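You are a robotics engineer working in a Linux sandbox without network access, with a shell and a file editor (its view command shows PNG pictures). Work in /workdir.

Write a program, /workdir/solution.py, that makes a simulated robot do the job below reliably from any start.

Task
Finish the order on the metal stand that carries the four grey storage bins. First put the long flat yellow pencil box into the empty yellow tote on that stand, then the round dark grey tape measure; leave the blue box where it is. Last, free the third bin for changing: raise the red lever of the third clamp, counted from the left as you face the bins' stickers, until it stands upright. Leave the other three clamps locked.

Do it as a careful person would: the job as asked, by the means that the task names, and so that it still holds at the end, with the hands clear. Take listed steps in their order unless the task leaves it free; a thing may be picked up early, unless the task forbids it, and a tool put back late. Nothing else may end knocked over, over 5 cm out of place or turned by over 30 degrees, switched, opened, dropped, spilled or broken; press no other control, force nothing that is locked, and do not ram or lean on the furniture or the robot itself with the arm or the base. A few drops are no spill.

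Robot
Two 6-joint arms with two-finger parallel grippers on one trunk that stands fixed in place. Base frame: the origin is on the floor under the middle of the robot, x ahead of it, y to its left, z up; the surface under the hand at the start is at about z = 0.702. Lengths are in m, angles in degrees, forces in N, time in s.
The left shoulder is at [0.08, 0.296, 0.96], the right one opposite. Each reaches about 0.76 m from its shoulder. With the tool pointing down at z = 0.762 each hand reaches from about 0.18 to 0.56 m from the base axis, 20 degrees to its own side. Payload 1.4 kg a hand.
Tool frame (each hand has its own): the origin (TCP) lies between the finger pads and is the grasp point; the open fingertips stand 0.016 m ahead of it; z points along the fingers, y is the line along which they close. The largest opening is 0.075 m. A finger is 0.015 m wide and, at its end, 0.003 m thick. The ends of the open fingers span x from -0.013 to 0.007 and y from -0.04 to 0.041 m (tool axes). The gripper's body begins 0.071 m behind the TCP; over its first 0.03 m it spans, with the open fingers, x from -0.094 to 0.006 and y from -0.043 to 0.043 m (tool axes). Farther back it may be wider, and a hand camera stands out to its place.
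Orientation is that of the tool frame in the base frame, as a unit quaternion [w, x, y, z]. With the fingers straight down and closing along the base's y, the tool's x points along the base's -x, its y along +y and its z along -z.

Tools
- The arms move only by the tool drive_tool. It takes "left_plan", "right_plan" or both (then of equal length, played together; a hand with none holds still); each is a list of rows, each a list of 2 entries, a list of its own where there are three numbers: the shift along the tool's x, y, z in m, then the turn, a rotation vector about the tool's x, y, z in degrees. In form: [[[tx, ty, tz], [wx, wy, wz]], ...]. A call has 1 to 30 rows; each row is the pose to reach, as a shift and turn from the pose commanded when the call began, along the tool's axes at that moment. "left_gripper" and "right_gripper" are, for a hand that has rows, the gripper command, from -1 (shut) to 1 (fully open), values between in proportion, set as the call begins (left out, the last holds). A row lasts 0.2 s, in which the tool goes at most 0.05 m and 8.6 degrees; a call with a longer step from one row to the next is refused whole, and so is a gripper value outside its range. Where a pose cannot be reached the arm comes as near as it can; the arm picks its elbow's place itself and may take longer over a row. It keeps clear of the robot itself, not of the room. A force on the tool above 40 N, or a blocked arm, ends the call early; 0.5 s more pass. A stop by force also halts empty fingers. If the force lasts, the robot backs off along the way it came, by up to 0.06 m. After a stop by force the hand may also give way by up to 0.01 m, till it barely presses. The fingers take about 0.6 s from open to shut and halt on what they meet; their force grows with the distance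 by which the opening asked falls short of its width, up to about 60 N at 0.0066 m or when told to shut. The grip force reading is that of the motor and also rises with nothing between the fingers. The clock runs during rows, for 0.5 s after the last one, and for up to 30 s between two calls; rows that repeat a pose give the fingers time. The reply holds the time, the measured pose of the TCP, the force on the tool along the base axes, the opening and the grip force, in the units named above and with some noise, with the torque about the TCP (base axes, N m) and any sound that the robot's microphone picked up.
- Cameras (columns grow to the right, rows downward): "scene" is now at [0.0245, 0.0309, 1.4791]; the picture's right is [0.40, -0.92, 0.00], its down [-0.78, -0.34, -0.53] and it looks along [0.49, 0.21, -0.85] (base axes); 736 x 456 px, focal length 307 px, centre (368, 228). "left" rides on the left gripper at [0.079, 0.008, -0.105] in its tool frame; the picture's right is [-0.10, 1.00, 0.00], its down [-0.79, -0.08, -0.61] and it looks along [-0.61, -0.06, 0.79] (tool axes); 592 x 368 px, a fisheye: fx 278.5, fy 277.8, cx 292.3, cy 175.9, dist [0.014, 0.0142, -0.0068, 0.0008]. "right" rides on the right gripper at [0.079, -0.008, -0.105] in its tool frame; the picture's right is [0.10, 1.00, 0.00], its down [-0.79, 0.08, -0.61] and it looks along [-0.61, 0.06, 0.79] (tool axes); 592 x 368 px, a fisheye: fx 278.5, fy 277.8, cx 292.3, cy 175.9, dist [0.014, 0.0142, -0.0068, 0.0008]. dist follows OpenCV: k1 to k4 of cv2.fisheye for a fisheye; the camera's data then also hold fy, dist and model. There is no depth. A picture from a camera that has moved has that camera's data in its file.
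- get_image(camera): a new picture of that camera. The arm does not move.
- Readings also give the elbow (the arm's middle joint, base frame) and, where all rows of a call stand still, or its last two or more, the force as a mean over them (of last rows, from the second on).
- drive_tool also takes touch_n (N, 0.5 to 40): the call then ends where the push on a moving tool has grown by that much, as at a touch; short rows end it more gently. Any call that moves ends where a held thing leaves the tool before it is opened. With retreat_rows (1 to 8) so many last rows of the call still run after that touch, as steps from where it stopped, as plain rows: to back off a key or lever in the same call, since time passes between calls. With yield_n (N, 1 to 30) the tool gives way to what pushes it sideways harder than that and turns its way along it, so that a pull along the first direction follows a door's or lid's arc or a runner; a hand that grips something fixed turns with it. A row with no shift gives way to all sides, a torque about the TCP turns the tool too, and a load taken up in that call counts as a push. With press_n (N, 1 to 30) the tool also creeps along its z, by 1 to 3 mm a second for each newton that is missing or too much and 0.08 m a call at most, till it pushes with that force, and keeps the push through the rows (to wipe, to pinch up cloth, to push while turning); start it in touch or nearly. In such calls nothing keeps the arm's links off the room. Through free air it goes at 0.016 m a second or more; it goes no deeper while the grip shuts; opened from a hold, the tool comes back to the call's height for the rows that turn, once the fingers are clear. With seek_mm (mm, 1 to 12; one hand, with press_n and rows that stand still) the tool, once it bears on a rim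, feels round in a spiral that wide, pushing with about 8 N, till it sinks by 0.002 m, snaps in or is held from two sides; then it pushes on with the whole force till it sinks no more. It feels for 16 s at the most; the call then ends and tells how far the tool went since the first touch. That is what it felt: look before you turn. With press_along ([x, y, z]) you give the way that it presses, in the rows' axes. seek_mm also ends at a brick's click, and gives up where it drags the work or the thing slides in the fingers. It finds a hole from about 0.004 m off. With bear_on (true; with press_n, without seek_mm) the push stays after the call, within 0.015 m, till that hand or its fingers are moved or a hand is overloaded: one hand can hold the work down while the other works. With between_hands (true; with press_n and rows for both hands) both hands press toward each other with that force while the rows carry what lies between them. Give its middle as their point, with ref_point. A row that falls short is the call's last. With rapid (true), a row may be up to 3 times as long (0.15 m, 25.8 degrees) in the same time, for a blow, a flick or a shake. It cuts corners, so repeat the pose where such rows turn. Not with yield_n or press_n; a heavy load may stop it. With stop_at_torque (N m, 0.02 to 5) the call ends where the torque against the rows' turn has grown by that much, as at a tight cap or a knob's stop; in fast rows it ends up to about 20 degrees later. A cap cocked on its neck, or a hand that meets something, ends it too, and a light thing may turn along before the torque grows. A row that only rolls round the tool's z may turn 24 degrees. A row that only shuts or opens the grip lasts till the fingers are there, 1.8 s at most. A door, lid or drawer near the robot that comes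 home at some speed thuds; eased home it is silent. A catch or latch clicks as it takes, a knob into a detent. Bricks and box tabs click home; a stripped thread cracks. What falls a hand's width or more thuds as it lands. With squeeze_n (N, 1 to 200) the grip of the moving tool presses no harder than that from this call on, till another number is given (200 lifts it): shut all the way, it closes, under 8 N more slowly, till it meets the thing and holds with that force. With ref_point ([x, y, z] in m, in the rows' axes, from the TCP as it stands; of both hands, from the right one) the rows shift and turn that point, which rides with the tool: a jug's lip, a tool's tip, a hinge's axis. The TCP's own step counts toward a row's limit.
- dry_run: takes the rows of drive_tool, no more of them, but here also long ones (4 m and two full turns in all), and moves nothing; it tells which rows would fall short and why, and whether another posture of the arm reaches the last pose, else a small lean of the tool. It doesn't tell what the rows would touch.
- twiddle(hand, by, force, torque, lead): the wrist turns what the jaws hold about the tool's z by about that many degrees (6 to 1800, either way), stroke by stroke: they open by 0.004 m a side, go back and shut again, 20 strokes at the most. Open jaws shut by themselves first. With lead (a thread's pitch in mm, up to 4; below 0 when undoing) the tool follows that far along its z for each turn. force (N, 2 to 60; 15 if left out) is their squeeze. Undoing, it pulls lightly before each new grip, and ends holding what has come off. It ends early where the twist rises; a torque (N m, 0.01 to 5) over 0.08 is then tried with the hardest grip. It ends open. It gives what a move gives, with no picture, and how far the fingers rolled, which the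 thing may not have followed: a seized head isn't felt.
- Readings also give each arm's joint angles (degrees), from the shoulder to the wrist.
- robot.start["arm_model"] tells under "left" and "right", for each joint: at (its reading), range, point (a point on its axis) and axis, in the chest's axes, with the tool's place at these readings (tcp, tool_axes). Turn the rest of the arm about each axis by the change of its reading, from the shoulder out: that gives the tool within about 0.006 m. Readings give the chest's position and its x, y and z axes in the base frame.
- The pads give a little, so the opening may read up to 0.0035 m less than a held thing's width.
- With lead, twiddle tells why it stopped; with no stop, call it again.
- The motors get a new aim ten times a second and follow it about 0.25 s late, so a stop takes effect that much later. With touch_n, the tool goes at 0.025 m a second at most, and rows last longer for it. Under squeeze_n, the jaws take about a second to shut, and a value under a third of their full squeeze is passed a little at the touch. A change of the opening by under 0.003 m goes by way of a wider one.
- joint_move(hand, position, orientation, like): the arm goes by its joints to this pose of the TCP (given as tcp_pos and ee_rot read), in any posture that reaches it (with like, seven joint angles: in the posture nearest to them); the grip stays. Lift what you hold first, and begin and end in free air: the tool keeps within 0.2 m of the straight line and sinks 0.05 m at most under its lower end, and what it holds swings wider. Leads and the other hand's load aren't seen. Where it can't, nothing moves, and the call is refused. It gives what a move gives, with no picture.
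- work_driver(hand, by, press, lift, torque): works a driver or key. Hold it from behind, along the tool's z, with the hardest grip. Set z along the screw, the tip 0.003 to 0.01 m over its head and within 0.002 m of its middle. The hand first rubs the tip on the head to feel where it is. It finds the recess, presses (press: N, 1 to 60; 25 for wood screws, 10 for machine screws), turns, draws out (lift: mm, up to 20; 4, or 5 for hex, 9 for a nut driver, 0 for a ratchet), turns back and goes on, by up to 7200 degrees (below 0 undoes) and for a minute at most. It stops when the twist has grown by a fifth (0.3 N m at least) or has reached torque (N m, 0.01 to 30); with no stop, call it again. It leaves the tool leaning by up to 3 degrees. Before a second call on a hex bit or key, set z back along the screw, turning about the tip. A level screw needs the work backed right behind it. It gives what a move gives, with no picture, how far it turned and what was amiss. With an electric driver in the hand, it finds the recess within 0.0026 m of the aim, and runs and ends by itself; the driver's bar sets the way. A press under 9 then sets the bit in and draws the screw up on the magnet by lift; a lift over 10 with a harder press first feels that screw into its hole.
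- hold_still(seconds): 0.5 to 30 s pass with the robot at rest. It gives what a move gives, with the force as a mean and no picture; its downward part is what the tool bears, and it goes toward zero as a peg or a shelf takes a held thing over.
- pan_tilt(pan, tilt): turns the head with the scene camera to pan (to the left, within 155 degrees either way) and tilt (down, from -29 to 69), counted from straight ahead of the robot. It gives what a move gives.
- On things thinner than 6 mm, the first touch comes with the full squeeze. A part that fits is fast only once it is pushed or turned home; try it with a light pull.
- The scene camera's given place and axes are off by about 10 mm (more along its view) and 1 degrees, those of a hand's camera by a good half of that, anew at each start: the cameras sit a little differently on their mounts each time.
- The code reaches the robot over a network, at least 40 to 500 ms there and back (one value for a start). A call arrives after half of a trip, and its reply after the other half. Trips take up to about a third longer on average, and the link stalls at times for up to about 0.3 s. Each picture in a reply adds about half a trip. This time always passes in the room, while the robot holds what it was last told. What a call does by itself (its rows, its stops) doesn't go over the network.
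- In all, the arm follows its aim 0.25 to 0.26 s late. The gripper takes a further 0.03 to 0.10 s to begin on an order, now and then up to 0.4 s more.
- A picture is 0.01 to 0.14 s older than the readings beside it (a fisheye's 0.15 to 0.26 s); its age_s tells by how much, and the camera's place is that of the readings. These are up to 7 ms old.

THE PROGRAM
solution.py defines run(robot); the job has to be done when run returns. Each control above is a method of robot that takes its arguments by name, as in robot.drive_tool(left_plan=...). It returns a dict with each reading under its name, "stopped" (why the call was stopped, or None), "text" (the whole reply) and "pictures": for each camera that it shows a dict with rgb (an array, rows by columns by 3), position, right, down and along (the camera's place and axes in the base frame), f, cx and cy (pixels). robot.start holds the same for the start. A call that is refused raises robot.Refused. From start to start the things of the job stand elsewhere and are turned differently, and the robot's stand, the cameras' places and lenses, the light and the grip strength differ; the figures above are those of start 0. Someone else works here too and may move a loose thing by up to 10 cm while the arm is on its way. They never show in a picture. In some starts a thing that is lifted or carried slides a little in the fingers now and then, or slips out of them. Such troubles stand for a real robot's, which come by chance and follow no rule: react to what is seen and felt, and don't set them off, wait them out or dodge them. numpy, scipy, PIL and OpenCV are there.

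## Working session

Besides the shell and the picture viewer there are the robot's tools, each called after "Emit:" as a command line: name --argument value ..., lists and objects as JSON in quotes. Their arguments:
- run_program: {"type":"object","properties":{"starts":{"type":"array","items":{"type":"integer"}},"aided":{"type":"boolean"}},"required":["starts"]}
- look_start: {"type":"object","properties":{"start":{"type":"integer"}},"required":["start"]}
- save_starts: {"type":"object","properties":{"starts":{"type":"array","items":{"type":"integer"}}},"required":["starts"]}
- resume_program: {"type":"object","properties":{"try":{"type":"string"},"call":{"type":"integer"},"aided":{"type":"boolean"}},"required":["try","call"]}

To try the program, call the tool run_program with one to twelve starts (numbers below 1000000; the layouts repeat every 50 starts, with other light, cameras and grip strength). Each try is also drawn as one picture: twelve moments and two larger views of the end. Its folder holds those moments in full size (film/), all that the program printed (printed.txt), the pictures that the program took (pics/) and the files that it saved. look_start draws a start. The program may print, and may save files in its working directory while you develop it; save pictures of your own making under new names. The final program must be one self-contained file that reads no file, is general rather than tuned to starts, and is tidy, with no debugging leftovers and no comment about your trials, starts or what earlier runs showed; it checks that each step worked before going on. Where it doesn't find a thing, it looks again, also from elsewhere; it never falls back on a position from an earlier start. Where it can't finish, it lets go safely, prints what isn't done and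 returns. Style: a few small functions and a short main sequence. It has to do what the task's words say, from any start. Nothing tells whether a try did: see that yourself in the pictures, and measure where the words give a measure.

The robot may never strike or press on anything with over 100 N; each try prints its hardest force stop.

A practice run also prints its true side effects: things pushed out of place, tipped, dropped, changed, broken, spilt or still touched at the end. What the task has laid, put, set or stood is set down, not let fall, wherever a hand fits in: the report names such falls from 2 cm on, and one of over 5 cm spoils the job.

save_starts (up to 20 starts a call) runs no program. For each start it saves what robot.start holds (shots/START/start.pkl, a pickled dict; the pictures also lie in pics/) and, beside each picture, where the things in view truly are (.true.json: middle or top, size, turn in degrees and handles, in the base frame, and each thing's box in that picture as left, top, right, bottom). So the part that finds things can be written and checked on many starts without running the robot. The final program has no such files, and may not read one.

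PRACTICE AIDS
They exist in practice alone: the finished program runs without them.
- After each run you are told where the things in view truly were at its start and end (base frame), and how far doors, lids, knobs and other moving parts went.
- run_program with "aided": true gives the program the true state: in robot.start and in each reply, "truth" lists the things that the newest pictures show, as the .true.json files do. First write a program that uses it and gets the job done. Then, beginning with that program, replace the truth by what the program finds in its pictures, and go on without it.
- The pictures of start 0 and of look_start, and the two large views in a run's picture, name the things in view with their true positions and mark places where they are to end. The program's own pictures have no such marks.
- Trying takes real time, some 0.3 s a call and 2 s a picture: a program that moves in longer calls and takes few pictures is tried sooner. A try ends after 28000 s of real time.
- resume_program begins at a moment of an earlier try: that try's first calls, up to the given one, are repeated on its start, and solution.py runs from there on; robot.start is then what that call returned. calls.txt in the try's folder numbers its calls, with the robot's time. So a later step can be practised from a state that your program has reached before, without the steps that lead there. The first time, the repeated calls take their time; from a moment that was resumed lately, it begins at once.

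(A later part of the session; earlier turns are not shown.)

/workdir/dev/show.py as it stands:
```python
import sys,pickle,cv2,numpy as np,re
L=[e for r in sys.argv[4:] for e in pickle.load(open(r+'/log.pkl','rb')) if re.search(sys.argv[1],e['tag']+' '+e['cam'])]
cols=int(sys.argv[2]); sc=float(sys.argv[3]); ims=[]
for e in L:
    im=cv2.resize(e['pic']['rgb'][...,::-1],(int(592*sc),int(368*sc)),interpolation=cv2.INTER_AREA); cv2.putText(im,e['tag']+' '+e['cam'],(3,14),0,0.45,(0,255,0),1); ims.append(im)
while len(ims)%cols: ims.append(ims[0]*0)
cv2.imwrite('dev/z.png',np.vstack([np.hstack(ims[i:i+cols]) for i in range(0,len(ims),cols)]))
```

```bash
cd /workdir; cut -c1-150 runs/009_start8/out.txt runs/009_start16/out.txt; python3 dev/show.py 'look_at|raise_lever .*right' 4 0.8 runs/009_start8 runs/009_start16
```

```text
   48 MOVE pencil box right cost 6.2 shift 0.0 lean 0 bank 0 from [ 0.546 -0.143] to [ 0.39  -0.16   0.702]  3s
   59   #10 r penc 0.80 d[-1.  0. -3.] -0 true [0.545, -0.143, 0.714] 90.0 0
   62   #11 r penc 0.80 d[-1. -0. -3.] -0 true [0.545, -0.143, 0.714] 90.0 0
   67   gap 0.0586 z 0.718 lag [2. 0. 9.]
   86   #13 r penc 0.79 d[-2.  1. -2.] -0 true [0.391, -0.159, 0.714] 100.0 0
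   92 MOVE pencil box left cost 1.9 shift 0.0 lean 21 bank 0 from [ 0.392 -0.159] to [0.49  0.268 0.707] TOTE 3s
  107   #15 l penc 0.76 d[ -5. -37.  16.] 2 true [0.391, -0.159, 0.714] 100.0 0
  110   #16 l penc 0.74 d[ -9. -33.  14.] 2 true [0.391, -0.159, 0.714] 100.0 0
  118   gap 0.0585 z 0.735 lag [ 1. -3.  9.]
  141   #19 l penc 0.69 d[14. -4.  1.] 3 true [0.48, 0.271, 0.718] -160.0 0
  151 MOVE tape measure right cost 4.2 shift 0.0 lean 14 bank 0 from [ 0.437 -0.057] to [ 0.43  -0.06   0.702]  1s
  159   #22 r tape 0.72 d[-2.  1. -2.] 1 true [0.439, -0.058, 0.735] -95.0 1
  165   #23 r tape 0.72 d[-1.  1. -3.] 1 true [0.439, -0.058, 0.735] -95.0 1
  175   gap 0.0321 z 0.735 lag [3. 1. 5.]
  193   #25 r tape 0.85 d[ 2.  1. -3.] -0 true [0.43, -0.061, 0.735] -160.0 1
  200 MOVE tape measure left cost 1.0 shift 0.0 lean -21 bank 0 from [ 0.43  -0.059] to [0.47  0.174 0.707] TOTE 1s
  212   #27 l tape 0.67 d[ -7. -21.   7.] 2 true [0.43, -0.061, 0.735] -160.0 1
  215   #28 l tape 0.85 d[-10. -19.   3.] 2 true [0.43, -0.061, 0.735] -160.0 1
  222   gap 0.0325 z 0.740 lag [ 1. -1.  5.]
  249   #31 l tape 0.64 d[ 1. -5.  2.] 3 true [0.468, 0.173, 0.739] 66.0 1
  262   gap 0.0001 z 1.045 lag [ 1. -1. -1.]
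  280   #35 r red  0.95 at [ 0.73  -0.077  0.804] 177 up 0.93
  288 The job is done.
   50 MOVE pencil box right cost 14.7 shift 0.0 lean 0 bank 16 from [ 0.633 -0.158] to [ 0.481 -0.085  0.702]  4s
   61   #10 r penc 0.72 d[-2.  3.  1.] 5 true [0.631, -0.158, 0.714] -80.0 0
   68   #11 r penc 0.78 d[ 1.  4. -2.] 5 true [0.631, -0.158, 0.714] -80.0 0
   77   gap 0.0617 z 0.728 lag [ 4.  0. 12.]
   93   #13 r penc 0.79 d[-3.  8. -1.] 6 true [0.482, -0.09, 0.714] -85.0 0
  101 MOVE pencil box left cost 7.1 shift 0.02 lean 28 bank 3 from [ 0.484 -0.089] to [0.638 0.197 0.707] TOTE 2s
  114   #15 l penc 0.70 d[  2. -14.  -0.] -1 true [0.482, -0.09, 0.714] -85.0 0
  120   #16 l penc 0.71 d[  0. -15.   3.] -1 true [0.482, -0.09, 0.714] -85.0 0
  129   gap 0.0588 z 0.727 lag [ 2. -3.  8.]
  157   #19 l penc 0.63 d[ 7. -4. -0.] -1 true [0.632, 0.204, 0.718] -53.0 0
  169 MOVE tape measure right cost 5.0 shift 0.0 lean 0 bank 0 from [ 0.498 -0.261] to [ 0.461 -0.185  0.702]  1s
  176   #22 r tape 0.78 d[-3. -1. -3.] -1 true [0.499, -0.264, 0.735] 125.0 1
  180   #23 r tape 0.82 d[-3. -1. -3.] 3 true [0.499, -0.264, 0.735] 125.0 1
  188   gap 0.0319 z 0.733 lag [ 2. -1.  3.]
  211   #25 r tape 0.83 d[4. 7. 0.] 5 true [0.461, -0.196, 0.735] -65.0 1
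  219 MOVE tape measure left cost 2.4 shift 0.0 lean 35 bank 9 from [ 0.458 -0.194] to [0.617 0.095 0.707] TOTE 1s
  231   #27 l tape 0.60 d[ -1. -10.   6.] -0 true [0.461, -0.196, 0.735] -65.0 1
  235   #28 l tape 0.61 d[-5. -8.  9.] -3 true [0.461, -0.196, 0.735] -65.0 1
  246   gap 0.0319 z 0.745 lag [-1. -1.  5.]
  272   #31 l tape 0.64 d[ 5. -5.  2.] 0 true [0.619, 0.092, 0.739] -72.0 1
  286   gap 0.0002 z 1.044 lag [-0.  0. -2.]
  307   #35 r red  0.76 at [ 0.784 -0.016  0.817] -172 up 0.93
  315 The job is done.
```

View /workdir/dev/z.png

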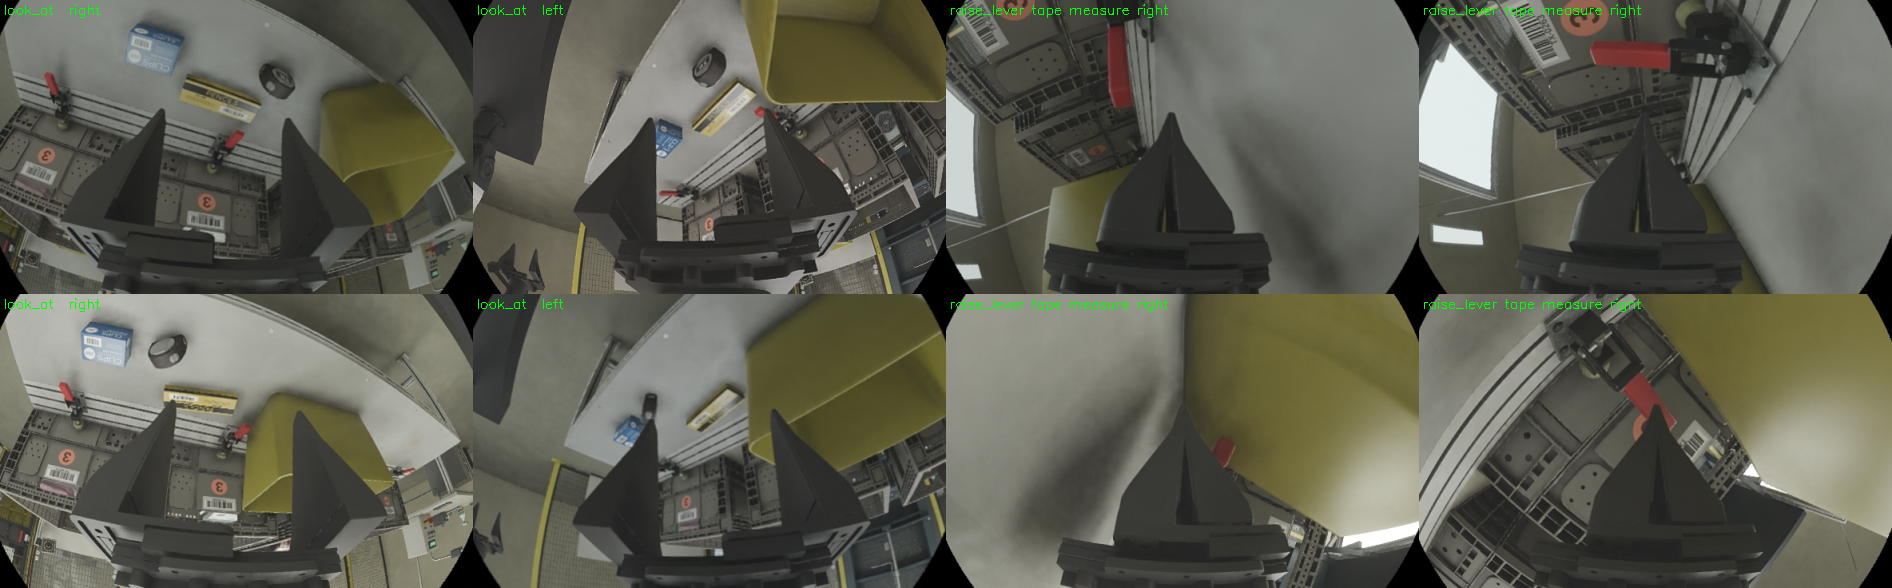

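Emit:
run_program --starts '[2,3,4,6,7,9,10,11,12,13,14,19]' --aided true

```text
start 2: the program ran to its end; ended at 346 s after 195 calls; force stops 0; side effects: none; picture: runs/010_start2/film.png
truly, at the start (base frame, m): pencil box middle [0.615, -0.345, 0.714], turned 162.0 degrees; spare tote middle [0.536, 0.115, 0.822], turned 37.0 degrees; tape measure middle [0.495, -0.181, 0.735], turned 75.0 degrees; third clamp lever middle [0.69, -0.122, 0.743], turned to -0.0 degrees (shut 0.0, open 100.0); stationery box middle [0.52, -0.494, 0.724], turned -90.0 degrees; second clamp lever middle [0.69, 0.354, 0.743], turned to -0.0 degrees (shut 0.0, open 100.0); fourth clamp lever middle [0.69, -0.606, 0.743], turned to -0.0 degrees (shut 0.0, open 100.0)
truly, at the end (base frame, m): pencil box middle [0.538, 0.087, 0.718], turned -40.0 degrees; spare tote middle [0.536, 0.115, 0.822], turned 37.0 degrees; tape measure middle [0.536, 0.201, 0.739], turned 95.0 degrees; third clamp lever middle [0.773, -0.122, 0.787], turned to 99.2 degrees (shut 0.0, open 100.0)
truly, parts that move: third clamp lever turns from 0 (shut) to 100 (open) degrees: -0 at the start, -0 to 99.2 on the way, 99.2 at the end; second clamp lever turns from 0 (shut) to 100 (open) degrees: -0 at the start, -0 to -0 on the way, -0 at the end; fourth clamp lever turns from 0 (shut) to 100 (open) degrees: -0 at the start, -0 to -0 on the way, -0 at the end; third clamp tip slides from 0 (shut) to 5 (open) mm: 2 at the start, -0 to 2 on the way, -0 at the end; third clamp plunger slides from -1 (shut) to 24 (open) mm: 0.4 at the start, 0.4 to 21.8 on the way, 21.8 at the end; fourth clamp plunger slides from -1 (shut) to 24 (open) mm: 0.4 at the start, 0.4 to 0.4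 on the way, 0.4 at the end; fourth clamp tip slides from 0 (shut) to 5 (open) mm: 2 at the start, 2 to 2 on the way, 2 at the end; second clamp tip slides from 0 (shut) to 5 (open) mm: 2 at the start, 2 to 2 on the way, 2 at the end
The job is done.

start 3: the program ran to its end; ended at 264 s after 136 calls; force stops 0; side effects: none; picture: runs/010_start3/film.png
truly, at the start (base frame, m): pencil box middle [0.431, -0.2, 0.714], turned -5.0 degrees; spare tote middle [0.522, 0.158, 0.822], turned 5.0 degrees; tape measure middle [0.304, -0.044, 0.735], turned -144.0 degrees; third clamp lever middle [0.59, -0.072, 0.743], turned to -0.0 degrees (shut 0.0, open 100.0); stationery box middle [0.453, -0.37, 0.724], turned -90.0 degrees; second clamp lever middle [0.59, 0.404, 0.743], turned to -0.0 degrees (shut 0.0, open 100.0); fourth clamp lever middle [0.59, -0.556, 0.743], turned to -0.0 degrees (shut 0.0, open 100.0); second clamp plunger middle [0.697, 0.404, 0.73], slid to 0.0004 (shut -0.001, open 0.024); third clamp plunger middle [0.697, -0.072, 0.73], slid to 0.0004 (shut -0.001, open 0.024); third clamp tip middle [0.741, -0.072, 0.73], slid to 0.002 (shut 0.0, open 0.005)
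truly, at the end (base frame, m): pencil box middle [0.505, 0.133, 0.718], turned 111.0 degrees; spare tote middle [0.522, 0.158, 0.822], turned 5.0 degrees; tape measure middle [0.559, 0.209, 0.739], turned -113.0 degrees; third clamp lever middle [0.673, -0.072, 0.788], turned to 99.1 degrees (shut 0.0, open 100.0)
truly, parts that move: third clamp lever turns from 0 (shut) to 100 (open) degrees: -0 at the start, -0 to 99.1 on the way, 99.1 at the end; second clamp lever turns from 0 (shut) to 100 (open) degrees: -0 at the start, -0 to -0 on the way, -0 at the end; fourth clamp lever turns from 0 (shut) to 100 (open) degrees: -0 at the start, -0 to -0 on the way, -0 at the end; second clamp plunger slides from -1 (shut) to 24 (open) mm: 0.4 at the start, 0.4 to 0.4 on the way, 0.4 at the end; third clamp plunger slides from -1 (shut) to 24 (open) mm: 0.4 at the start, 0.4 to 21.7 on the way, 21.7 at the end; third clamp tip slides from 0 (shut) to 5 (open) mm: 2 at the start, -0 to 2 on the way, -0 at the end; fourth clamp plunger slides from -1 (shut) to 24 (open) mm: 0.4 at the start, 0.4 to 0.4 on the way, 0.4 at the end
The job is done.

start 4: the program ran to its end; ended at 180 s after 103 calls; force stops 0; side effects: none; picture: runs/010_start4/film.png
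truly, at the start (base frame, m): pencil box middle [0.529, -0.245, 0.714], turned -174.0 degrees; spare tote middle [0.523, 0.088, 0.822], turned 85.0 degrees; tape measure middle [0.484, -0.12, 0.735], turned -159.0 degrees; third clamp lever middle [0.69, -0.072, 0.743], turned to -0.0 degrees (shut 0.0, open 100.0); stationery box middle [0.52, -0.418, 0.724], turned -90.0 degrees; second clamp lever middle [0.69, 0.404, 0.743], turned to -0.0 degrees (shut 0.0, open 100.0); fourth clamp lever middle [0.69, -0.556, 0.743], turned to -0.0 degrees (shut 0.0, open 100.0); second clamp plunger middle [0.797, 0.404, 0.73], slid to 0.0004 (shut -0.001, open 0.024)
truly, at the end (base frame, m): pencil box middle [0.492, 0.088, 0.718], turned -156.0 degrees; spare tote middle [0.523, 0.088, 0.822], turned 85.0 degrees; tape measure middle [0.423, 0.062, 0.764], turned 42.0 degrees; third clamp lever middle [0.773, -0.072, 0.788], turned to 99.1 degrees (shut 0.0, open 100.0)
truly, parts that move: third clamp lever turns from 0 (shut) to 100 (open) degrees: -0 at the start, -0 to 99.1 on the way, 99.1 at the end; second clamp lever turns from 0 (shut) to 100 (open) degrees: -0 at the start, -0 to -0 on the way, -0 at the end; fourth clamp lever turns from 0 (shut) to 100 (open) degrees: -0 at the start, -0 to -0 on the way, -0 at the end; second clamp plunger slides from -1 (shut) to 24 (open) mm: 0.4 at the start, 0.4 to 0.4 on the way, 0.4 at the end; third clamp plunger slides from -1 (shut) to 24 (open) mm: 0.4 at the start, 0.4 to 21.7 on the way, 21.7 at the end; third clamp tip slides from 0 (shut) to 5 (open) mm: 2 at the start, -0 to 2 on the way, -0 at the end; fourth clamp plunger slides from -1 (shut) to 24 (open) mm: 0.4 at the start, 0.4 to 0.4 on the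 way, 0.4 at the end; fourth clamp tip slides from 0 (shut) to 5 (open) mm: 2 at the start, 2 to 2 on the way, 2 at the end
The job is done.

start 6: the program ran to its end; ended at 265 s after 153 calls; force stops 0; side effects: none; picture: runs/010_start6/film.png
truly, at the start (base frame, m): pencil box middle [0.585, -0.074, 0.714], turned -67.0 degrees; spare tote middle [0.51, 0.178, 0.822], turned 93.0 degrees; tape measure middle [0.354, -0.011, 0.735], turned -44.0 degrees; third clamp lever middle [0.64, -0.022, 0.743], turned to -0.0 degrees (shut 0.0, open 100.0); stationery box middle [0.47, -0.286, 0.724], turned -90.0 degrees; fourth clamp lever middle [0.64, -0.506, 0.743], turned to -0.0 degrees (shut 0.0, open 100.0)
truly, at the end (base frame, m): pencil box middle [0.534, 0.189, 0.718], turned -12.0 degrees; spare tote middle [0.51, 0.178, 0.822], turned 93.0 degrees; tape measure middle [0.463, 0.124, 0.739], turned 18.0 degrees; third clamp lever middle [0.723, -0.022, 0.788], turned to 99.0 degrees (shut 0.0, open 100.0)
truly, parts that move: third clamp lever turns from 0 (shut) to 100 (open) degrees: -0 at the start, -0 to 99 on the way, 99 at the end; fourth clamp lever turns from 0 (shut) to 100 (open) degrees: -0 at the start, -0 to -0 on the way, -0 at the end; third clamp plunger slides from -1 (shut) to 24 (open) mm: 0.4 at the start, 0.4 to 21.7 on the way, 21.7 at the end; third clamp tip slides from 0 (shut) to 5 (open) mm: 2 at the start, -0 to 2 on the way, -0 at the end; second clamp lever turns from 0 (shut) to 100 (open) degrees: -0 at the start, -0 to -0 on the way, -0 at the end; second clamp plunger slides from -1 (shut) to 24 (open) mm: 0.4 at the start, 0.4 to 0.4 on the way, 0.4 at the end; second clamp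 tip slides from 0 (shut) to 5 (open) mm: 2 at the start, 2 to 2 on the way, 2 at the end; fourth clamp plunger slides from -1 (shut) to 24 (open) mm: 0.4 at the start, 0.4 to 0.4 on the way, 0.4 at the end
Setback: the fingers did not get round the pencil box
The job is done.

start 7: the program ran to its end; ended at 229 s after 132 calls; force stops 0; side effects: none; picture: runs/010_start7/film.png
truly, at the start (base frame, m): pencil box middle [0.487, -0.16, 0.714], turned 55.0 degrees; spare tote middle [0.454, 0.273, 0.822], turned -2.0 degrees; tape measure middle [0.447, -0.024, 0.735], turned 153.0 degrees; third clamp lever middle [0.59, -0.022, 0.743], turned to -0.0 degrees (shut 0.0, open 100.0); stationery box middle [0.502, -0.32, 0.724], turned -90.0 degrees; fourth clamp lever middle [0.59, -0.506, 0.743], turned to -0.0 degrees (shut 0.0, open 100.0); third clamp plunger middle [0.697, -0.022, 0.73], slid to 0.0004 (shut -0.001, open 0.024)
truly, at the end (base frame, m): pencil box middle [0.471, 0.241, 0.718], turned -109.0 degrees; spare tote middle [0.454, 0.273, 0.822], turned -2.0 degrees; tape measure middle [0.424, 0.329, 0.739], turned -94.0 degrees; third clamp lever middle [0.673, -0.022, 0.787], turned to 99.2 degrees (shut 0.0, open 100.0)
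truly, parts that move: third clamp lever turns from 0 (shut) to 100 (open) degrees: -0 at the start, -0 to 99.2 on the way, 99.2 at the end; fourth clamp lever turns from 0 (shut) to 100 (open) degrees: -0 at the start, -0 to -0 on the way, -0 at the end; third clamp plunger slides from -1 (shut) to 24 (open) mm: 0.4 at the start, 0.4 to 21.8 on the way, 21.8 at the end; third clamp tip slides from 0 (shut) to 5 (open) mm: 2 at the start, -0 to 2 on the way, -0 at the end; fourth clamp plunger slides from -1 (shut) to 24 (open) mm: 0.4 at the start, 0.4 to 0.4 on the way, 0.4 at the end; fourth clamp tip slides from 0 (shut) to 5 (open) mm: 2 at the start, 2 to 2 on the way, 2 at the end
The job is done.

start 9: the program ran to its end; ended at 375 s after 219 calls; force stops 4, the hardest at 40 N; side effects: none; picture: runs/010_start9/film.png
truly, at the start (base frame, m): pencil box middle [0.53, -0.188, 0.714], turned -164.0 degrees; spare tote middle [0.476, 0.196, 0.822], turned -17.0 degrees; tape measure middle [0.37, -0.126, 0.735], turned -132.0 degrees; third clamp lever middle [0.59, -0.072, 0.743], turned to -0.0 degrees (shut 0.0, open 100.0); stationery box middle [0.473, -0.37, 0.724], turned -90.0 degrees; fourth clamp lever middle [0.59, -0.556, 0.743], turned to -0.0 degrees (shut 0.0, open 100.0); third clamp plunger middle [0.697, -0.072, 0.73], slid to 0.0004 (shut -0.001, open 0.024); fourth clamp plunger middle [0.697, -0.556, 0.73], slid to 0.0004 (shut -0.001, open 0.024); third clamp tip middle [0.741, -0.072, 0.73], slid to 0.002 (shut 0.0, open 0.005)
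truly, at the end (base frame, m): pencil box middle [0.451, 0.126, 0.718], turned -161.0 degrees; spare tote middle [0.462, 0.162, 0.822], turned -12.0 degrees; tape measure middle [0.442, 0.189, 0.752], turned -107.0 degrees; third clamp lever middle [0.673, -0.072, 0.787], turned to 99.2 degrees (shut 0.0, open 100.0)
truly, parts that move: third clamp lever turns from 0 (shut) to 100 (open) degrees: -0 at the start, -0 to 99.2 on the way, 99.2 at the end; fourth clamp lever turns from 0 (shut) to 100 (open) degrees: -0 at the start, -0 to -0 on the way, -0 at the end; third clamp plunger slides from -1 (shut) to 24 (open) mm: 0.4 at the start, 0.4 to 21.7 on the way, 21.7 at the end; fourth clamp plunger slides from -1 (shut) to 24 (open) mm: 0.4 at the start, 0.4 to 0.4 on the way, 0.4 at the end; third clamp tip slides from 0 (shut) to 5 (open) mm: 2 at the start, -0 to 2 on the way, -0 at the end; fourth clamp tip slides from 0 (shut) to 5 (open) mm: 2 at the start, 2 to 2 on the way, 2 at the end; second clamp plunger slides from -1 (shut) to 24 (open) mm: 0.4 at the start, 0.4 to 0.4 on the way, 0.4 at the end; second clamp tip slides from 0 (shut) to 5 (open) mm: 2 at the start, 2 to 2 on the way, 2 at the end
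Setback: stopped in row 1 (right hand): the force on the tool passed its limit at 40 N (the readings are from after the stop); the commanded pose is now the measured one
Setback: stopped in row 12 (right hand): the force on the tool passed its limit at 40 N (the readings are from after the stop); the commanded pose is now the measured one
Setback: stopped in row 13 (right hand): the force on the tool passed its limit at 40 N (the readings are from after the stop); the commanded pose is now the measured one
The job is done.

start 10: the program ran to its end; ended at 223 s after 134 calls; force stops 1, the hardest at 40 N; side effects: tape measure on the floor; spare tote was pushed out of place; picture: runs/010_start10/film.png
truly, at the start (base frame, m): pencil box middle [0.494, -0.314, 0.714], turned 23.0 degrees; spare tote middle [0.562, 0.13, 0.822], turned -13.0 degrees; tape measure middle [0.447, -0.157, 0.735], turned -14.0 degrees; third clamp lever middle [0.64, -0.072, 0.743], turned to -0.0 degrees (shut 0.0, open 100.0); stationery box middle [0.47, -0.464, 0.724], turned -90.0 degrees; second clamp lever middle [0.64, 0.404, 0.743], turned to -0.0 degrees (shut 0.0, open 100.0); fourth clamp lever middle [0.64, -0.556, 0.743], turned to -0.0 degrees (shut 0.0, open 100.0)
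truly, at the end (base frame, m): pencil box middle [0.511, -0.095, 0.718], turned 52.0 degrees; spare tote middle [0.417, -0.012, 0.822], turned 52.0 degrees; tape measure middle [0.418, 0.166, 0.034], turned -94.0 degrees; third clamp lever middle [0.64, -0.072, 0.743], turned to -0.0 degrees (shut 0.0, open 100.0); stationery box middle [0.47, -0.464, 0.724], turned -90.0 degrees
truly, parts that move: third clamp lever turns from 0 (shut) to 100 (open) degrees: -0 at the start, -0 to -0 on the way, -0 at the end; second clamp lever turns from 0 (shut) to 100 (open) degrees: -0 at the start, -0 to -0 on the way, -0 at the end; fourth clamp lever turns from 0 (shut) to 100 (open) degrees: -0 at the start, -0 to -0 on the way, -0 at the end; fourth clamp plunger slides from -1 (shut) to 24 (open) mm: 0.4 at the start, 0.4 to 0.4 on the way, 0.4 at the end; third clamp plunger slides from -1 (shut) to 24 (open) mm: 0.4 at the start, 0.4 to 0.4 on the way, 0.4 at the end; fourth clamp tip slides from 0 (shut) to 5 (open) mm: 2 at the start, 2 to 2 on the way, 2 at the end; third clamp tip slides from 0 (shut) to 5 (open) mm: 2 at the start, 2 to 2 on the way, 2 at the end; first clamp lever turns from 0 (shut) to 100 (open) degrees: -0 at the start, -0 to -0 on the way, -0 at the end
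Setback: stopped in row 19 (left hand): the force on the tool passed its limit at 40 N (the readings are from after the stop); the commanded pose is now the measured one
Setback: the tape measure does not lie as it was seen
Setback: neither hand can bring the tape measure to the tote
Setback: neither hand can bring the tape measure to the tote
Setback: neither hand can bring the tape measure to the tote
Setback: neither hand can bring the tape measure to the tote
Setback: neither hand can bring the tape measure to the tote
Setback: neither hand can bring the tape measure to the tote
Setback: neither hand can bring the tape measure to the tote
Setback: neither hand can bring the tape measure to the tote
Not done: put the tape measure into the tote; raise the third lever

start 11: the program ran to its end; ended at 391 s after 184 calls; force stops 3, the hardest at 41 N; side effects: none; picture: runs/010_start11/film.png
truly, at the start (base frame, m): pencil box middle [0.557, -0.208, 0.714], turned -96.0 degrees; spare tote middle [0.551, 0.175, 0.822], turned 54.0 degrees; tape measure middle [0.447, -0.138, 0.735], turned 167.0 degrees; third clamp lever middle [0.64, -0.072, 0.743], turned to -0.0 degrees (shut 0.0, open 100.0); stationery box middle [0.555, -0.37, 0.724], turned -90.0 degrees; fourth clamp lever middle [0.64, -0.556, 0.743], turned to -0.0 degrees (shut 0.0, open 100.0); second clamp lever middle [0.64, 0.404, 0.743], turned to -0.0 degrees (shut 0.0, open 100.0); third clamp plunger middle [0.747, -0.072, 0.73], slid to 0.0004 (shut -0.001, open 0.024)
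truly, at the end (base frame, m): pencil box middle [0.555, 0.146, 0.718], turned -18.0 degrees; spare tote middle [0.551, 0.175, 0.822], turned 54.0 degrees; tape measure middle [0.487, 0.27, 0.739], turned -78.0 degrees; third clamp lever middle [0.64, -0.072, 0.743], turned to -0.0 degrees (shut 0.0, open 100.0)
truly, parts that move: third clamp lever turns from 0 (shut) to 100 (open) degrees: -0 at the start, -0 to -0 on the way, -0 at the end; fourth clamp lever turns from 0 (shut) to 100 (open) degrees: -0 at the start, -0 to -0 on the way, -0 at the end; second clamp lever turns from 0 (shut) to 100 (open) degrees: -0 at the start, -0 to -0 on the way, -0 at the end; third clamp plunger slides from -1 (shut) to 24 (open) mm: 0.4 at the start, 0.4 to 0.4 on the way, 0.4 at the end; third clamp tip slides from 0 (shut) to 5 (open) mm: 2 at the start, 2 to 2 on the way, 2 at the end; fourth clamp plunger slides from -1 (shut) to 24 (open) mm: 0.4 at the start, 0.4 to 0.4 on the way, 0.4 at the end; fourth clamp tip slides from 0 (shut) to 5 (open) mm: 2 at the start, 2 to 2 on the way, 2 at the end
Setback: stopped in row 22 (right hand): the force on the tool passed its limit at 40 N (the readings are from after the stop); the commanded pose is now the measured one
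Setback: stopped in row 21 (right hand): the force on the tool passed its limit at 40 N (the readings are from after the stop); the commanded pose is now the measured one
Setback: stopped in row 22 (right hand): the force on the tool passed its limit at 41 N (the readings are from after the stop); the commanded pose is now the measured one
Not done: raise the third lever

start 12: the program ran to its end; ended at 316 s after 194 calls; force stops 0; side effects: none; picture: runs/010_start12/film.png
truly, at the start (base frame, m): pencil box middle [0.549, -0.241, 0.714], turned -156.0 degrees; spare tote middle [0.533, 0.21, 0.822], turned 163.0 degrees; tape measure middle [0.469, -0.112, 0.735], turned 72.0 degrees; third clamp lever middle [0.69, -0.072, 0.743], turned to -0.0 degrees (shut 0.0, open 100.0); stationery box middle [0.47, -0.37, 0.724], turned -90.0 degrees; fourth clamp lever middle [0.69, -0.556, 0.743], turned to -0.0 degrees (shut 0.0, open 100.0)
truly, at the end (base frame, m): pencil box middle [0.548, 0.218, 0.718], turned 57.0 degrees; spare tote middle [0.533, 0.21, 0.822], turned 163.0 degrees; tape measure middle [0.511, 0.286, 0.739], turned 86.0 degrees; third clamp lever middle [0.773, -0.072, 0.787], turned to 99.2 degrees (shut 0.0, open 100.0)
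truly, parts that move: third clamp lever turns from 0 (shut) to 100 (open) degrees: -0 at the start, -0 to 99.2 on the way, 99.2 at the end; fourth clamp lever turns from 0 (shut) to 100 (open) degrees: -0 at the start, -0 to -0 on the way, -0 at the end; third clamp plunger slides from -1 (shut) to 24 (open) mm: 0.4 at the start, 0.4 to 21.7 on the way, 21.7 at the end; third clamp tip slides from 0 (shut) to 5 (open) mm: 2 at the start, -0 to 2 on the way, -0 at the end; fourth clamp plunger slides from -1 (shut) to 24 (open) mm: 0.4 at the start, 0.4 to 0.4 on the way, 0.4 at the end; fourth clamp tip slides from 0 (shut) to 5 (open) mm: 2 at the start, 2 to 2 on the way, 2 at the end; second clamp plunger slides from -1 (shut) to 24 (open) mm: 0.4 at the start, 0.4 to 0.4 on the way, 0.4 at the end; second clamp tip slides from 0 (shut) to 5 (open) mm: 2 at the start, 2 to 2 on the way, 2 at the end
The job is done.

start 13: the program ran to its end; ended at 280 s after 164 calls; force stops 0; side effects: none; picture: runs/010_start13/film.png
truly, at the start (base frame, m): pencil box middle [0.524, -0.172, 0.714], turned -162.0 degrees; spare tote middle [0.527, 0.299, 0.822], turned 57.0 degrees; tape measure middle [0.394, -0.057, 0.735], turned -70.0 degrees; third clamp lever middle [0.64, -0.072, 0.743], turned to -0.0 degrees (shut 0.0, open 100.0); stationery box middle [0.47, -0.315, 0.724], turned -90.0 degrees; second clamp tip middle [0.791, 0.404, 0.73], slid to 0.002 (shut 0.0, open 0.005); fourth clamp lever middle [0.64, -0.556, 0.743], turned to -0.0 degrees (shut 0.0, open 100.0); third clamp plunger middle [0.747, -0.072, 0.73], slid to 0.0004 (shut -0.001, open 0.024)
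truly, at the end (base frame, m): pencil box middle [0.538, 0.271, 0.718], turned 161.0 degrees; spare tote middle [0.527, 0.299, 0.822], turned 57.0 degrees; tape measure middle [0.483, 0.357, 0.739], turned -50.0 degrees; third clamp lever middle [0.723, -0.072, 0.788], turned to 99.1 degrees (shut 0.0, open 100.0)
truly, parts that move: third clamp lever turns from 0 (shut) to 100 (open) degrees: -0 at the start, -0 to 99.1 on the way, 99.1 at the end; second clamp tip slides from 0 (shut) to 5 (open) mm: 2 at the start, 2 to 2 on the way, 2 at the end; fourth clamp lever turns from 0 (shut) to 100 (open) degrees: -0 at the start, -0 to -0 on the way, -0 at the end; third clamp plunger slides from -1 (shut) to 24 (open) mm: 0.4 at the start, 0.4 to 21.7 on the way, 21.7 at the end; third clamp tip slides from 0 (shut) to 5 (open) mm: 2 at the start, -0 to 2 on the way, -0 at the end; fourth clamp plunger slides from -1 (shut) to 24 (open) mm: 0.4 at the start, 0.4 to 0.4 on the way, 0.4 at the end
The job is done.

start 14: the program ran to its end; ended at 245 s after 136 calls; force stops 0; side effects: none; picture: runs/010_start14/film.png
truly, at the start (base frame, m): pencil box middle [0.58, -0.236, 0.714], turned -102.0 degrees; spare tote middle [0.473, 0.222, 0.822], turned 26.0 degrees; tape measure middle [0.366, -0.082, 0.735], turned -166.0 degrees; third clamp lever middle [0.64, -0.022, 0.743], turned to -0.0 degrees (shut 0.0, open 100.0); stationery box middle [0.47, -0.404, 0.724], turned -90.0 degrees; fourth clamp lever middle [0.64, -0.506, 0.743], turned to -0.0 degrees (shut 0.0, open 100.0); fourth clamp plunger middle [0.747, -0.506, 0.73], slid to 0.0004 (shut -0.001, open 0.024); second clamp tip middle [0.791, 0.454, 0.73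], slid to 0.002 (shut 0.0, open 0.005)
truly, at the end (base frame, m): pencil box middle [0.474, 0.191, 0.718], turned -52.0 degrees; spare tote middle [0.473, 0.222, 0.822], turned 26.0 degrees; tape measure middle [0.482, 0.305, 0.739], turned -97.0 degrees; third clamp lever middle [0.723, -0.022, 0.787], turned to 99.2 degrees (shut 0.0, open 100.0)
truly, parts that move: third clamp lever turns from 0 (shut) to 100 (open) degrees: -0 at the start, -0 to 99.2 on the way, 99.2 at the end; fourth clamp lever turns from 0 (shut) to 100 (open) degrees: -0 at the start, -0 to -0 on the way, -0 at the end; fourth clamp plunger slides from -1 (shut) to 24 (open) mm: 0.4 at the start, 0.4 to 0.4 on the way, 0.4 at the end; second clamp tip slides from 0 (shut) to 5 (open) mm: 2 at the start, 2 to 2 on the way, 2 at the end; third clamp plunger slides from -1 (shut) to 24 (open) mm: 0.4 at the start, 0.4 to 21.7 on the way, 21.7 at the end; third clamp tip slides from 0 (shut) to 5 (open) mm: 2 at the start, -0 to 2 on the way, -0 at the end; fourth clamp tip slides from 0 (shut) to 5 (open) mm: 2 at the start, 2 to 2 on the way, 2 at the end
The job is done.

start 19: the program ran to its end; ended at 301 s after 160 calls; force stops 0; side effects: none; picture: runs/010_start19/film.png
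truly, at the start (base frame, m): pencil box middle [0.461, -0.089, 0.714], turned -122.0 degrees; spare tote middle [0.589, 0.165, 0.822], turned 93.0 degrees; tape measure middle [0.625, -0.027, 0.735], turned 138.0 degrees; third clamp lever middle [0.69, -0.072, 0.743], turned to -0.0 degrees (shut 0.0, open 100.0); stationery box middle [0.52, -0.279, 0.724], turned -90.0 degrees; fourth clamp lever middle [0.69, -0.556, 0.743], turned to -0.0 degrees (shut 0.0, open 100.0); second clamp lever middle [0.69, 0.404, 0.743], turned to -0.0 degrees (shut 0.0, open 100.0)
truly, at the end (base frame, m): pencil box middle [0.587, 0.18, 0.718], turned 169.0 degrees; spare tote middle [0.589, 0.165, 0.822], turned 93.0 degrees; tape measure middle [0.487, 0.109, 0.739], turned 61.0 degrees; third clamp lever middle [0.773, -0.072, 0.787], turned to 99.3 degrees (shut 0.0, open 100.0)
truly, parts that move: third clamp lever turns from 0 (shut) to 100 (open) degrees: -0 at the start, -0 to 99.3 on the way, 99.3 at the end; fourth clamp lever turns from 0 (shut) to 100 (open) degrees: -0 at the start, -0 to -0 on the way, -0 at the end; second clamp lever turns from 0 (shut) to 100 (open) degrees: -0 at the start, -0 to -0 on the way, -0 at the end; second clamp tip slides from 0 (shut) to 5 (open) mm: 2 at the start, 2 to 2 on the way, 2 at the end; third clamp plunger slides from -1 (shut) to 24 (open) mm: 0.4 at the start, 0.4 to 21.8 on the way, 21.8 at the end; third clamp tip slides from 0 (shut) to 5 (open) mm: 2 at the start, -0 to 2 on the way, -0 at the end
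Setback: the fingers did not get round the pencil box
The job is done.
```

```bash
cd /workdir; for d in runs/010*; do echo "== $d"; grep -E 'Setback|Not done|force|NONE|!| s (tote|blue|penc|tape)|bank -?[12][0-9]|red' $d/out.txt | cut -c1-170; done
```

```text
== runs/010_start10
   80    force [-5.3 -2.7 21.5] ['carry', 'set_down', 'settle', 'drive']
   81    force [-3.8 -3.4 22.8] ['carry', 'set_down', 'settle', 'drive']
   81    force [ 0.3  1.2 24.4] ['carry', 'set_down', 'settle', 'drive']
   82    force [ 0.1  0.5 23.9] ['carry', 'set_down', 'settle', 'drive']
   83    force [-4.5 -4.6 24.2] ['set_down', 'touch_down', 'shift', 'drive']
   84    force [-3.2 -2.8 26.3] ['set_down', 'touch_down', 'shift', 'drive']
   85    force [ 0.1  0.3 25.4] ['set_down', 'touch_down', 'shift', 'drive']
   86    force [-1.9 -1.8 25.3] ['carry', 'set_down', 'jaws', 'jaws']
   89   #14 r penc 0.14 NONE
  134   #20 s tote 0.39 NONE
  138    force [-1.8  3.2 28. ] ['carry', 'set_down', 'settle', 'drive']
  139    force [-3.9  4.2 27.6] ['carry', 'set_down', 'settle', 'drive']
  140    force [ 0.1  2.2 28.2] ['carry', 'set_down', 'settle', 'drive']
  141    force [-4.1  6.4 27.8] ['carry', 'set_down', 'settle', 'drive']
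  142    force [-2.2  5.4 28.7] ['set_down', 'touch_down', 'shift', 'drive']
  142    force [-2.7  5.1 29.3] ['set_down', 'touch_down', 'shift', 'drive']
  143    ! ['stops so far: 1', 'stopped in row 1 (left hand): the arm was blocked (hand on something outside); the commanded pose is now the measured one']
  148    ! ['the left forearm leant on something, up to 7 N', 'stops so far: 2, the hardest at 40 N', 'stopped in row 19 (left hand): the force on the tool passed its lim
  148 Setback: stopped in row 19 (left hand): the force on the tool passed its limit at 40 N (the readings are from after the stop); the commanded pose is now the measure
  153    ! ['stops so far: 2, the hardest at 40 N']
  157    ! ['stops so far: 2, the hardest at 40 N']
  164    ! ['stops so far: 2, the hardest at 40 N']
  168    ! ['stops so far: 2, the hardest at 40 N']
  168   #23 r tote 0.29 NONE
  173    ! ['stops so far: 2, the hardest at 40 N']
  177    ! ['stops so far: 2, the hardest at 40 N']
  177   #24 l tote 0.32 NONE
  179    ! ['heard: thud', 'stops so far: 2, the hardest at 40 N']
  183    ! ['stops so far: 2, the hardest at 40 N']
  183   #25 l tape 0.07 NONE
  186    ! ['stops so far: 2, the hardest at 40 N']
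  187    ! ['stops so far: 2, the hardest at 40 N']
  188    ! ['stops so far: 2, the hardest at 40 N']
  189    ! ['stops so far: 2, the hardest at 40 N']
  190    ! ['stops so far: 2, the hardest at 40 N']
  191    ! ['stops so far: 2, the hardest at 40 N']
  191    ! ['stops so far: 2, the hardest at 40 N']
  192    ! ['stops so far: 2, the hardest at 40 N']
  193    ! ['stops so far: 2, the hardest at 40 N']
  194    ! ['stops so far: 2, the hardest at 40 N']
  195    ! ['stops so far: 2, the hardest at 40 N']
  195    ! ['stops so far: 2, the hardest at 40 N']
  196    ! ['stops so far: 2, the hardest at 40 N']
  198    ! ['stops so far: 2, the hardest at 40 N']
  199    ! ['stops so far: 2, the hardest at 40 N']
  199 Setback: the tape measure does not lie as it was seen
  203    ! ['stops so far: 2, the hardest at 40 N']
  204   #27 s tape 0.76 d[-87. 834. 702.] -14 true [0.418, 0.166, 0.034] -94.0 103
  204 Setback: neither hand can bring the tape measure to the tote
  207   #28 s tape 0.72 d[-88. 830. 702.] -13 true [0.418, 0.166, 0.034] -94.0 103
  207 Setback: neither hand can bring the tape measure to the tote
  210   #29 s tape 0.74 d[-87. 834. 702.] -13 true [0.418, 0.166, 0.034] -94.0 103
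  210 Setback: neither hand can bring the tape measure to the tote
  212   #30 s tape 0.70 d[-89. 830. 702.] -12 true [0.418, 0.166, 0.034] -94.0 103
  212 Setback: neither hand can bring the tape measure to the tote
  215   #31 s tape 0.72 d[-88. 832. 702.] -13 true [0.418, 0.166, 0.034] -94.0 103
  215 Setback: neither hand can bring the tape measure to the tote
  218   #32 s tape 0.58 d[-88. 832. 701.] -10 true [0.418, 0.166, 0.034] -94.0 103
  218 Setback: neither hand can bring the tape measure to the tote
  220   #33 s tape 0.72 d[-88. 832. 702.] -13 true [0.418, 0.166, 0.034] -94.0 103
  220 Setback: neither hand can bring the tape measure to the tote
  223   #34 s tape 0.72 d[-87. 835. 702.] -13 true [0.418, 0.166, 0.034] -94.0 103
  223 Setback: neither hand can bring the tape measure to the tote
  223 Not done: put the tape measure into the tote; raise the third lever
== runs/010_start11
  323    ! ['stops so far: 1, the hardest at 40 N', 'stopped in row 22 (right hand): the force on the tool passed its limit at 40 N (the readings are from after the stop)
  323 Setback: stopped in row 22 (right hand): the force on the tool passed its limit at 40 N (the readings are from after the stop); the commanded pose is now the measur
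  330    ! ['stops so far: 1, the hardest at 40 N']
  335    ! ['stops so far: 1, the hardest at 40 N']
  342    ! ['stops so far: 1, the hardest at 40 N']
  344    ! ['stops so far: 1, the hardest at 40 N']
  346    ! ['stops so far: 1, the hardest at 40 N']
  347    ! ['stops so far: 1, the hardest at 40 N']
  348    ! ['stops so far: 1, the hardest at 40 N']
  354    ! ['stops so far: 2, the hardest at 40 N', 'stopped in row 21 (right hand): the force on the tool passed its limit at 40 N (the readings are from after the stop)
  354 Setback: stopped in row 21 (right hand): the force on the tool passed its limit at 40 N (the readings are from after the stop); the commanded pose is now the measur
  361    ! ['stops so far: 2, the hardest at 40 N']
  366    ! ['stops so far: 2, the hardest at 40 N']
  373    ! ['stops so far: 2, the hardest at 40 N']
  375    ! ['stops so far: 2, the hardest at 40 N']
  377    ! ['stops so far: 2, the hardest at 40 N']
  378    ! ['stops so far: 2, the hardest at 40 N']
  384    ! ['stops so far: 3, the hardest at 41 N', 'stopped in row 22 (right hand): the force on the tool passed its limit at 41 N (the readings are from after the stop)
  384 Setback: stopped in row 22 (right hand): the force on the tool passed its limit at 41 N (the readings are from after the stop); the commanded pose is now the measur
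  391    ! ['stops so far: 3, the hardest at 41 N']
  391 Not done: raise the third lever
== runs/010_start12
  308   #40 r red  0.90 at [ 0.774 -0.071  0.808] -175 up 0.92
== runs/010_start13
  273   #35 r red  0.96 at [ 0.721 -0.084  0.813] 172 up 0.91
== runs/010_start14
  237   #30 r red  0.91 at [ 0.733 -0.02   0.787] -172 up 0.92
== runs/010_start19
   81 Setback: the fingers did not get round the pencil box
  293   #33 r red  0.91 at [ 0.785 -0.074  0.8  ] 177 up 0.92
== runs/010_start2
  339   #40 r red  0.88 at [ 0.783 -0.121  0.795] -179 up 0.93
== runs/010_start3
  256   #30 r red  0.85 at [ 0.679 -0.072  0.801] 23 up 1.00
== runs/010_start4
  173   #25 r red  0.82 at [ 0.789 -0.072  0.799] 180 up 0.93
== runs/010_start6
   46 MOVE pencil box right cost 7.1 shift 0.0 lean 0 bank 10 from [ 0.585 -0.076] to [ 0.468 -0.085  0.702]  3s
   71 Setback: the fingers did not get round the pencil box
   79 MOVE pencil box right cost 7.1 shift 0.0 lean 0 bank 10 from [ 0.585 -0.075] to [ 0.468 -0.085  0.702]  3s
  257   #33 r red  0.93 at [ 0.725 -0.014  0.826] -172 up 0.94
== runs/010_start7
   23   #6 s tape 0.86 d[1. 6. 0.] 11 true [0.447, -0.024, 0.735] 153.0 1
  221   #30 r red  0.92 at [ 0.677 -0.022  0.8  ] -176 up 0.92
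== runs/010_start9
   84    ! ['stops so far: 1, the hardest at 40 N', 'stopped in row 12 (right hand): the force on the tool passed its limit at 40 N (the readings are from after the stop)
   90    ! ['stops so far: 1, the hardest at 40 N']
   92    ! ['stops so far: 1, the hardest at 40 N']
   93    ! ['stops so far: 1, the hardest at 40 N']
   94    ! ['stops so far: 1, the hardest at 40 N']
   94    ! ['stops so far: 1, the hardest at 40 N']
   95    ! ['stops so far: 1, the hardest at 40 N']
   96    ! ['stops so far: 1, the hardest at 40 N']
   97    ! ['stops so far: 1, the hardest at 40 N']
   98    ! ['stops so far: 1, the hardest at 40 N']
   99    ! ['stops so far: 1, the hardest at 40 N']
  100    ! ['stops so far: 1, the hardest at 40 N']
  101    ! ['stops so far: 1, the hardest at 40 N']
  102    ! ['stops so far: 2, the hardest at 40 N', 'stopped in row 1 (right hand): the force on the tool passed its limit at 40 N (the readings are from after the stop);
  102 Setback: stopped in row 1 (right hand): the force on the tool passed its limit at 40 N (the readings are from after the stop); the commanded pose is now the measure
  107    ! ['stops so far: 2, the hardest at 40 N']
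  114    ! ['stops so far: 2, the hardest at 40 N']
  119    ! ['stops so far: 2, the hardest at 40 N']
  122    ! ['stops so far: 2, the hardest at 40 N']
  123    ! ['stops so far: 2, the hardest at 40 N']
  124    ! ['stops so far: 2, the hardest at 40 N']
  125    ! ['stops so far: 2, the hardest at 40 N']
  126    ! ['stops so far: 2, the hardest at 40 N']
  127    ! ['stops so far: 2, the hardest at 40 N']
  128    ! ['stops so far: 2, the hardest at 40 N']
  129    ! ['stops so far: 2, the hardest at 40 N']
  131    ! ['stops so far: 2, the hardest at 40 N']
  133    ! ['stops so far: 2, the hardest at 40 N']
  139    ! ['stops so far: 2, the hardest at 40 N']
  143    ! ['stops so far: 3, the hardest at 40 N', 'stopped in row 12 (right hand): the force on the tool passed its limit at 40 N (the readings are from after the stop)
  149    ! ['stops so far: 3, the hardest at 40 N']
  152    ! ['stops so far: 3, the hardest at 40 N']
  153    ! ['stops so far: 3, the hardest at 40 N']
  154    ! ['stops so far: 3, the hardest at 40 N']
  154    ! ['stops so far: 3, the hardest at 40 N']
  155    ! ['stops so far: 3, the hardest at 40 N']
  156    ! ['stops so far: 3, the hardest at 40 N']
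  157    ! ['stops so far: 3, the hardest at 40 N']
  158    ! ['stops so far: 3, the hardest at 40 N']
  159    ! ['stops so far: 3, the hardest at 40 N']
  160    ! ['stops so far: 3, the hardest at 40 N']
  161    ! ['stops so far: 3, the hardest at 40 N']
  162    ! ['stops so far: 3, the hardest at 40 N']
  164    ! ['stops so far: 3, the hardest at 40 N']
  164 Setback: stopped in row 12 (right hand): the force on the tool passed its limit at 40 N (the readings are from after the stop); the commanded pose is now the measur
  169    ! ['stops so far: 3, the hardest at 40 N']
  176    ! ['stops so far: 3, the hardest at 40 N']
  181    ! ['stops so far: 3, the hardest at 40 N']
  183    ! ['stops so far: 3, the hardest at 40 N']
  185    ! ['stops so far: 3, the hardest at 40 N']
  186    ! ['stops so far: 3, the hardest at 40 N']
  187    ! ['stops so far: 3, the hardest at 40 N']
  188    ! ['stops so far: 3, the hardest at 40 N']
  189    ! ['stops so far: 3, the hardest at 40 N']
  190    ! ['stops so far: 3, the hardest at 40 N']
  191    ! ['stops so far: 3, the hardest at 40 N']
  192    ! ['stops so far: 3, the hardest at 40 N']
  194    ! ['stops so far: 3, the hardest at 40 N']
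  195    ! ['stops so far: 3, the hardest at 40 N']
  202    ! ['stops so far: 3, the hardest at 40 N']
  206    ! ['stops so far: 4, the hardest at 40 N', 'stopped in row 13 (right hand): the force on the tool passed its limit at 40 N (the readings are from after the stop)
  212    ! ['stops so far: 4, the hardest at 40 N']
  214    ! ['stops so far: 4, the hardest at 40 N']
  215    ! ['stops so far: 4, the hardest at 40 N']
  216    ! ['stops so far: 4, the hardest at 40 N']
  217    ! ['stops so far: 4, the hardest at 40 N']
  218    ! ['stops so far: 4, the hardest at 40 N']
  219    ! ['stops so far: 4, the hardest at 40 N']
  220    ! ['stops so far: 4, the hardest at 40 N']
  220    ! ['stops so far: 4, the hardest at 40 N']
  221    ! ['stops so far: 4, the hardest at 40 N']
  222    ! ['stops so far: 4, the hardest at 40 N']
  223    ! ['stops so far: 4, the hardest at 40 N']
  224    ! ['stops so far: 4, the hardest at 40 N']
  225    ! ['stops so far: 4, the hardest at 40 N']
  227    ! ['stops so far: 4, the hardest at 40 N']
  227 Setback: stopped in row 13 (right hand): the force on the tool passed its limit at 40 N (the readings are from after the stop); the commanded pose is now the measur
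  233    ! ['stops so far: 4, the hardest at 40 N']
  239    ! ['stops so far: 4, the hardest at 40 N']
  244    ! ['stops so far: 4, the hardest at 40 N']
  246    ! ['stops so far: 4, the hardest at 40 N']
  248    ! ['stops so far: 4, the hardest at 40 N']
  249    ! ['stops so far: 4, the hardest at 40 N']
  250    ! ['stops so far: 4, the hardest at 40 N']
  251    ! ['stops so far: 4, the hardest at 40 N']
  252    ! ['stops so far: 4, the hardest at 40 N']
  253    ! ['stops so far: 4, the hardest at 40 N']
  254    ! ['stops so far: 4, the hardest at 40 N']
  255    ! ['stops so far: 4, the hardest at 40 N']
  256    ! ['stops so far: 4, the hardest at 40 N']
  259    ! ['stops so far: 4, the hardest at 40 N']
  264    ! ['stops so far: 4, the hardest at 40 N']
  270    ! ['stops so far: 4, the hardest at 40 N']
  272    ! ['stops so far: 4, the hardest at 40 N']
  272    force [ 3.2  3.4 23.2] ['carry', 'set_down', 'settle', 'drive']
  272    ! ['stops so far: 4, the hardest at 40 N']
  272    force [ 3.7  1.4 24.1] ['carry', 'set_down', 'settle', 'drive']
  273    ! ['stops so far: 4, the hardest at 40 N']
  273    force [ 0.9 -3.1 22.8] ['carry', 'set_down', 'settle', 'drive']
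  274    ! ['stops so far: 4, the hardest at 40 N']
  274    force [-0.1 -2.9 22.4] ['carry', 'set_down', 'settle', 'drive']
  275    ! ['stops so far: 4, the hardest at 40 N']
  275    force [-1.2 -4.8 24.5] ['set_down', 'touch_down', 'shift', 'drive']
  276    ! ['stops so far: 4, the hardest at 40 N']
  276    force [-0.8 -4.2 26. ] ['set_down', 'touch_down', 'shift', 'drive']
  277    ! ['stops so far: 4, the hardest at 40 N']
  277    force [ 0.8 -2.3 25.6] ['set_down', 'touch_down', 'shift', 'drive']
  278    ! ['stops so far: 4, the hardest at 40 N']
  278    force [ 0.7 -0.3 25.5] ['carry', 'set_down', 'jaws', 'jaws']
  281    ! ['stops so far: 4, the hardest at 40 N']
  281   #31 r penc 0.17 NONE
  286    ! ['stops so far: 4, the hardest at 40 N']
  290    ! ['stops so far: 4, the hardest at 40 N']
  295    ! ['stops so far: 4, the hardest at 40 N']
  300    ! ['stops so far: 4, the hardest at 40 N']
  304    ! ['stops so far: 4, the hardest at 40 N']
  307    ! ['stops so far: 4, the hardest at 40 N']
  308    ! ['stops so far: 4, the hardest at 40 N']
  309    ! ['stops so far: 4, the hardest at 40 N']
  310    ! ['stops so far: 4, the hardest at 40 N']
  311    ! ['stops so far: 4, the hardest at 40 N']
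  313    ! ['stops so far: 4, the hardest at 40 N']
  314    ! ['stops so far: 4, the hardest at 40 N']
  316    ! ['stops so far: 4, the hardest at 40 N']
  318    ! ['stops so far: 4, the hardest at 40 N']
  324    ! ['stops so far: 4, the hardest at 40 N']
  328    ! ['stops so far: 4, the hardest at 40 N']
  330    ! ['stops so far: 4, the hardest at 40 N']
  331    ! ['stops so far: 4, the hardest at 40 N']
  332    ! ['stops so far: 4, the hardest at 40 N']
  333    ! ['stops so far: 4, the hardest at 40 N']
  334    ! ['stops so far: 4, the hardest at 40 N']
  335    ! ['stops so far: 4, the hardest at 40 N']
  336    ! ['stops so far: 4, the hardest at 40 N']
  338    ! ['stops so far: 4, the hardest at 40 N']
  344    ! ['stops so far: 4, the hardest at 40 N']
  351    ! ['stops so far: 4, the hardest at 40 N']
  357    ! ['stops so far: 4, the hardest at 40 N']
  360    ! ['stops so far: 4, the hardest at 40 N']
  361    ! ['stops so far: 4, the hardest at 40 N']
  366    ! ['stops so far: 4, the hardest at 40 N']
  368    ! ['stops so far: 4, the hardest at 40 N']
  368   #42 r red  0.83 at [ 0.678 -0.075  0.796] 50 up 1.00
  375    ! ['stops so far: 4, the hardest at 40 N']
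```

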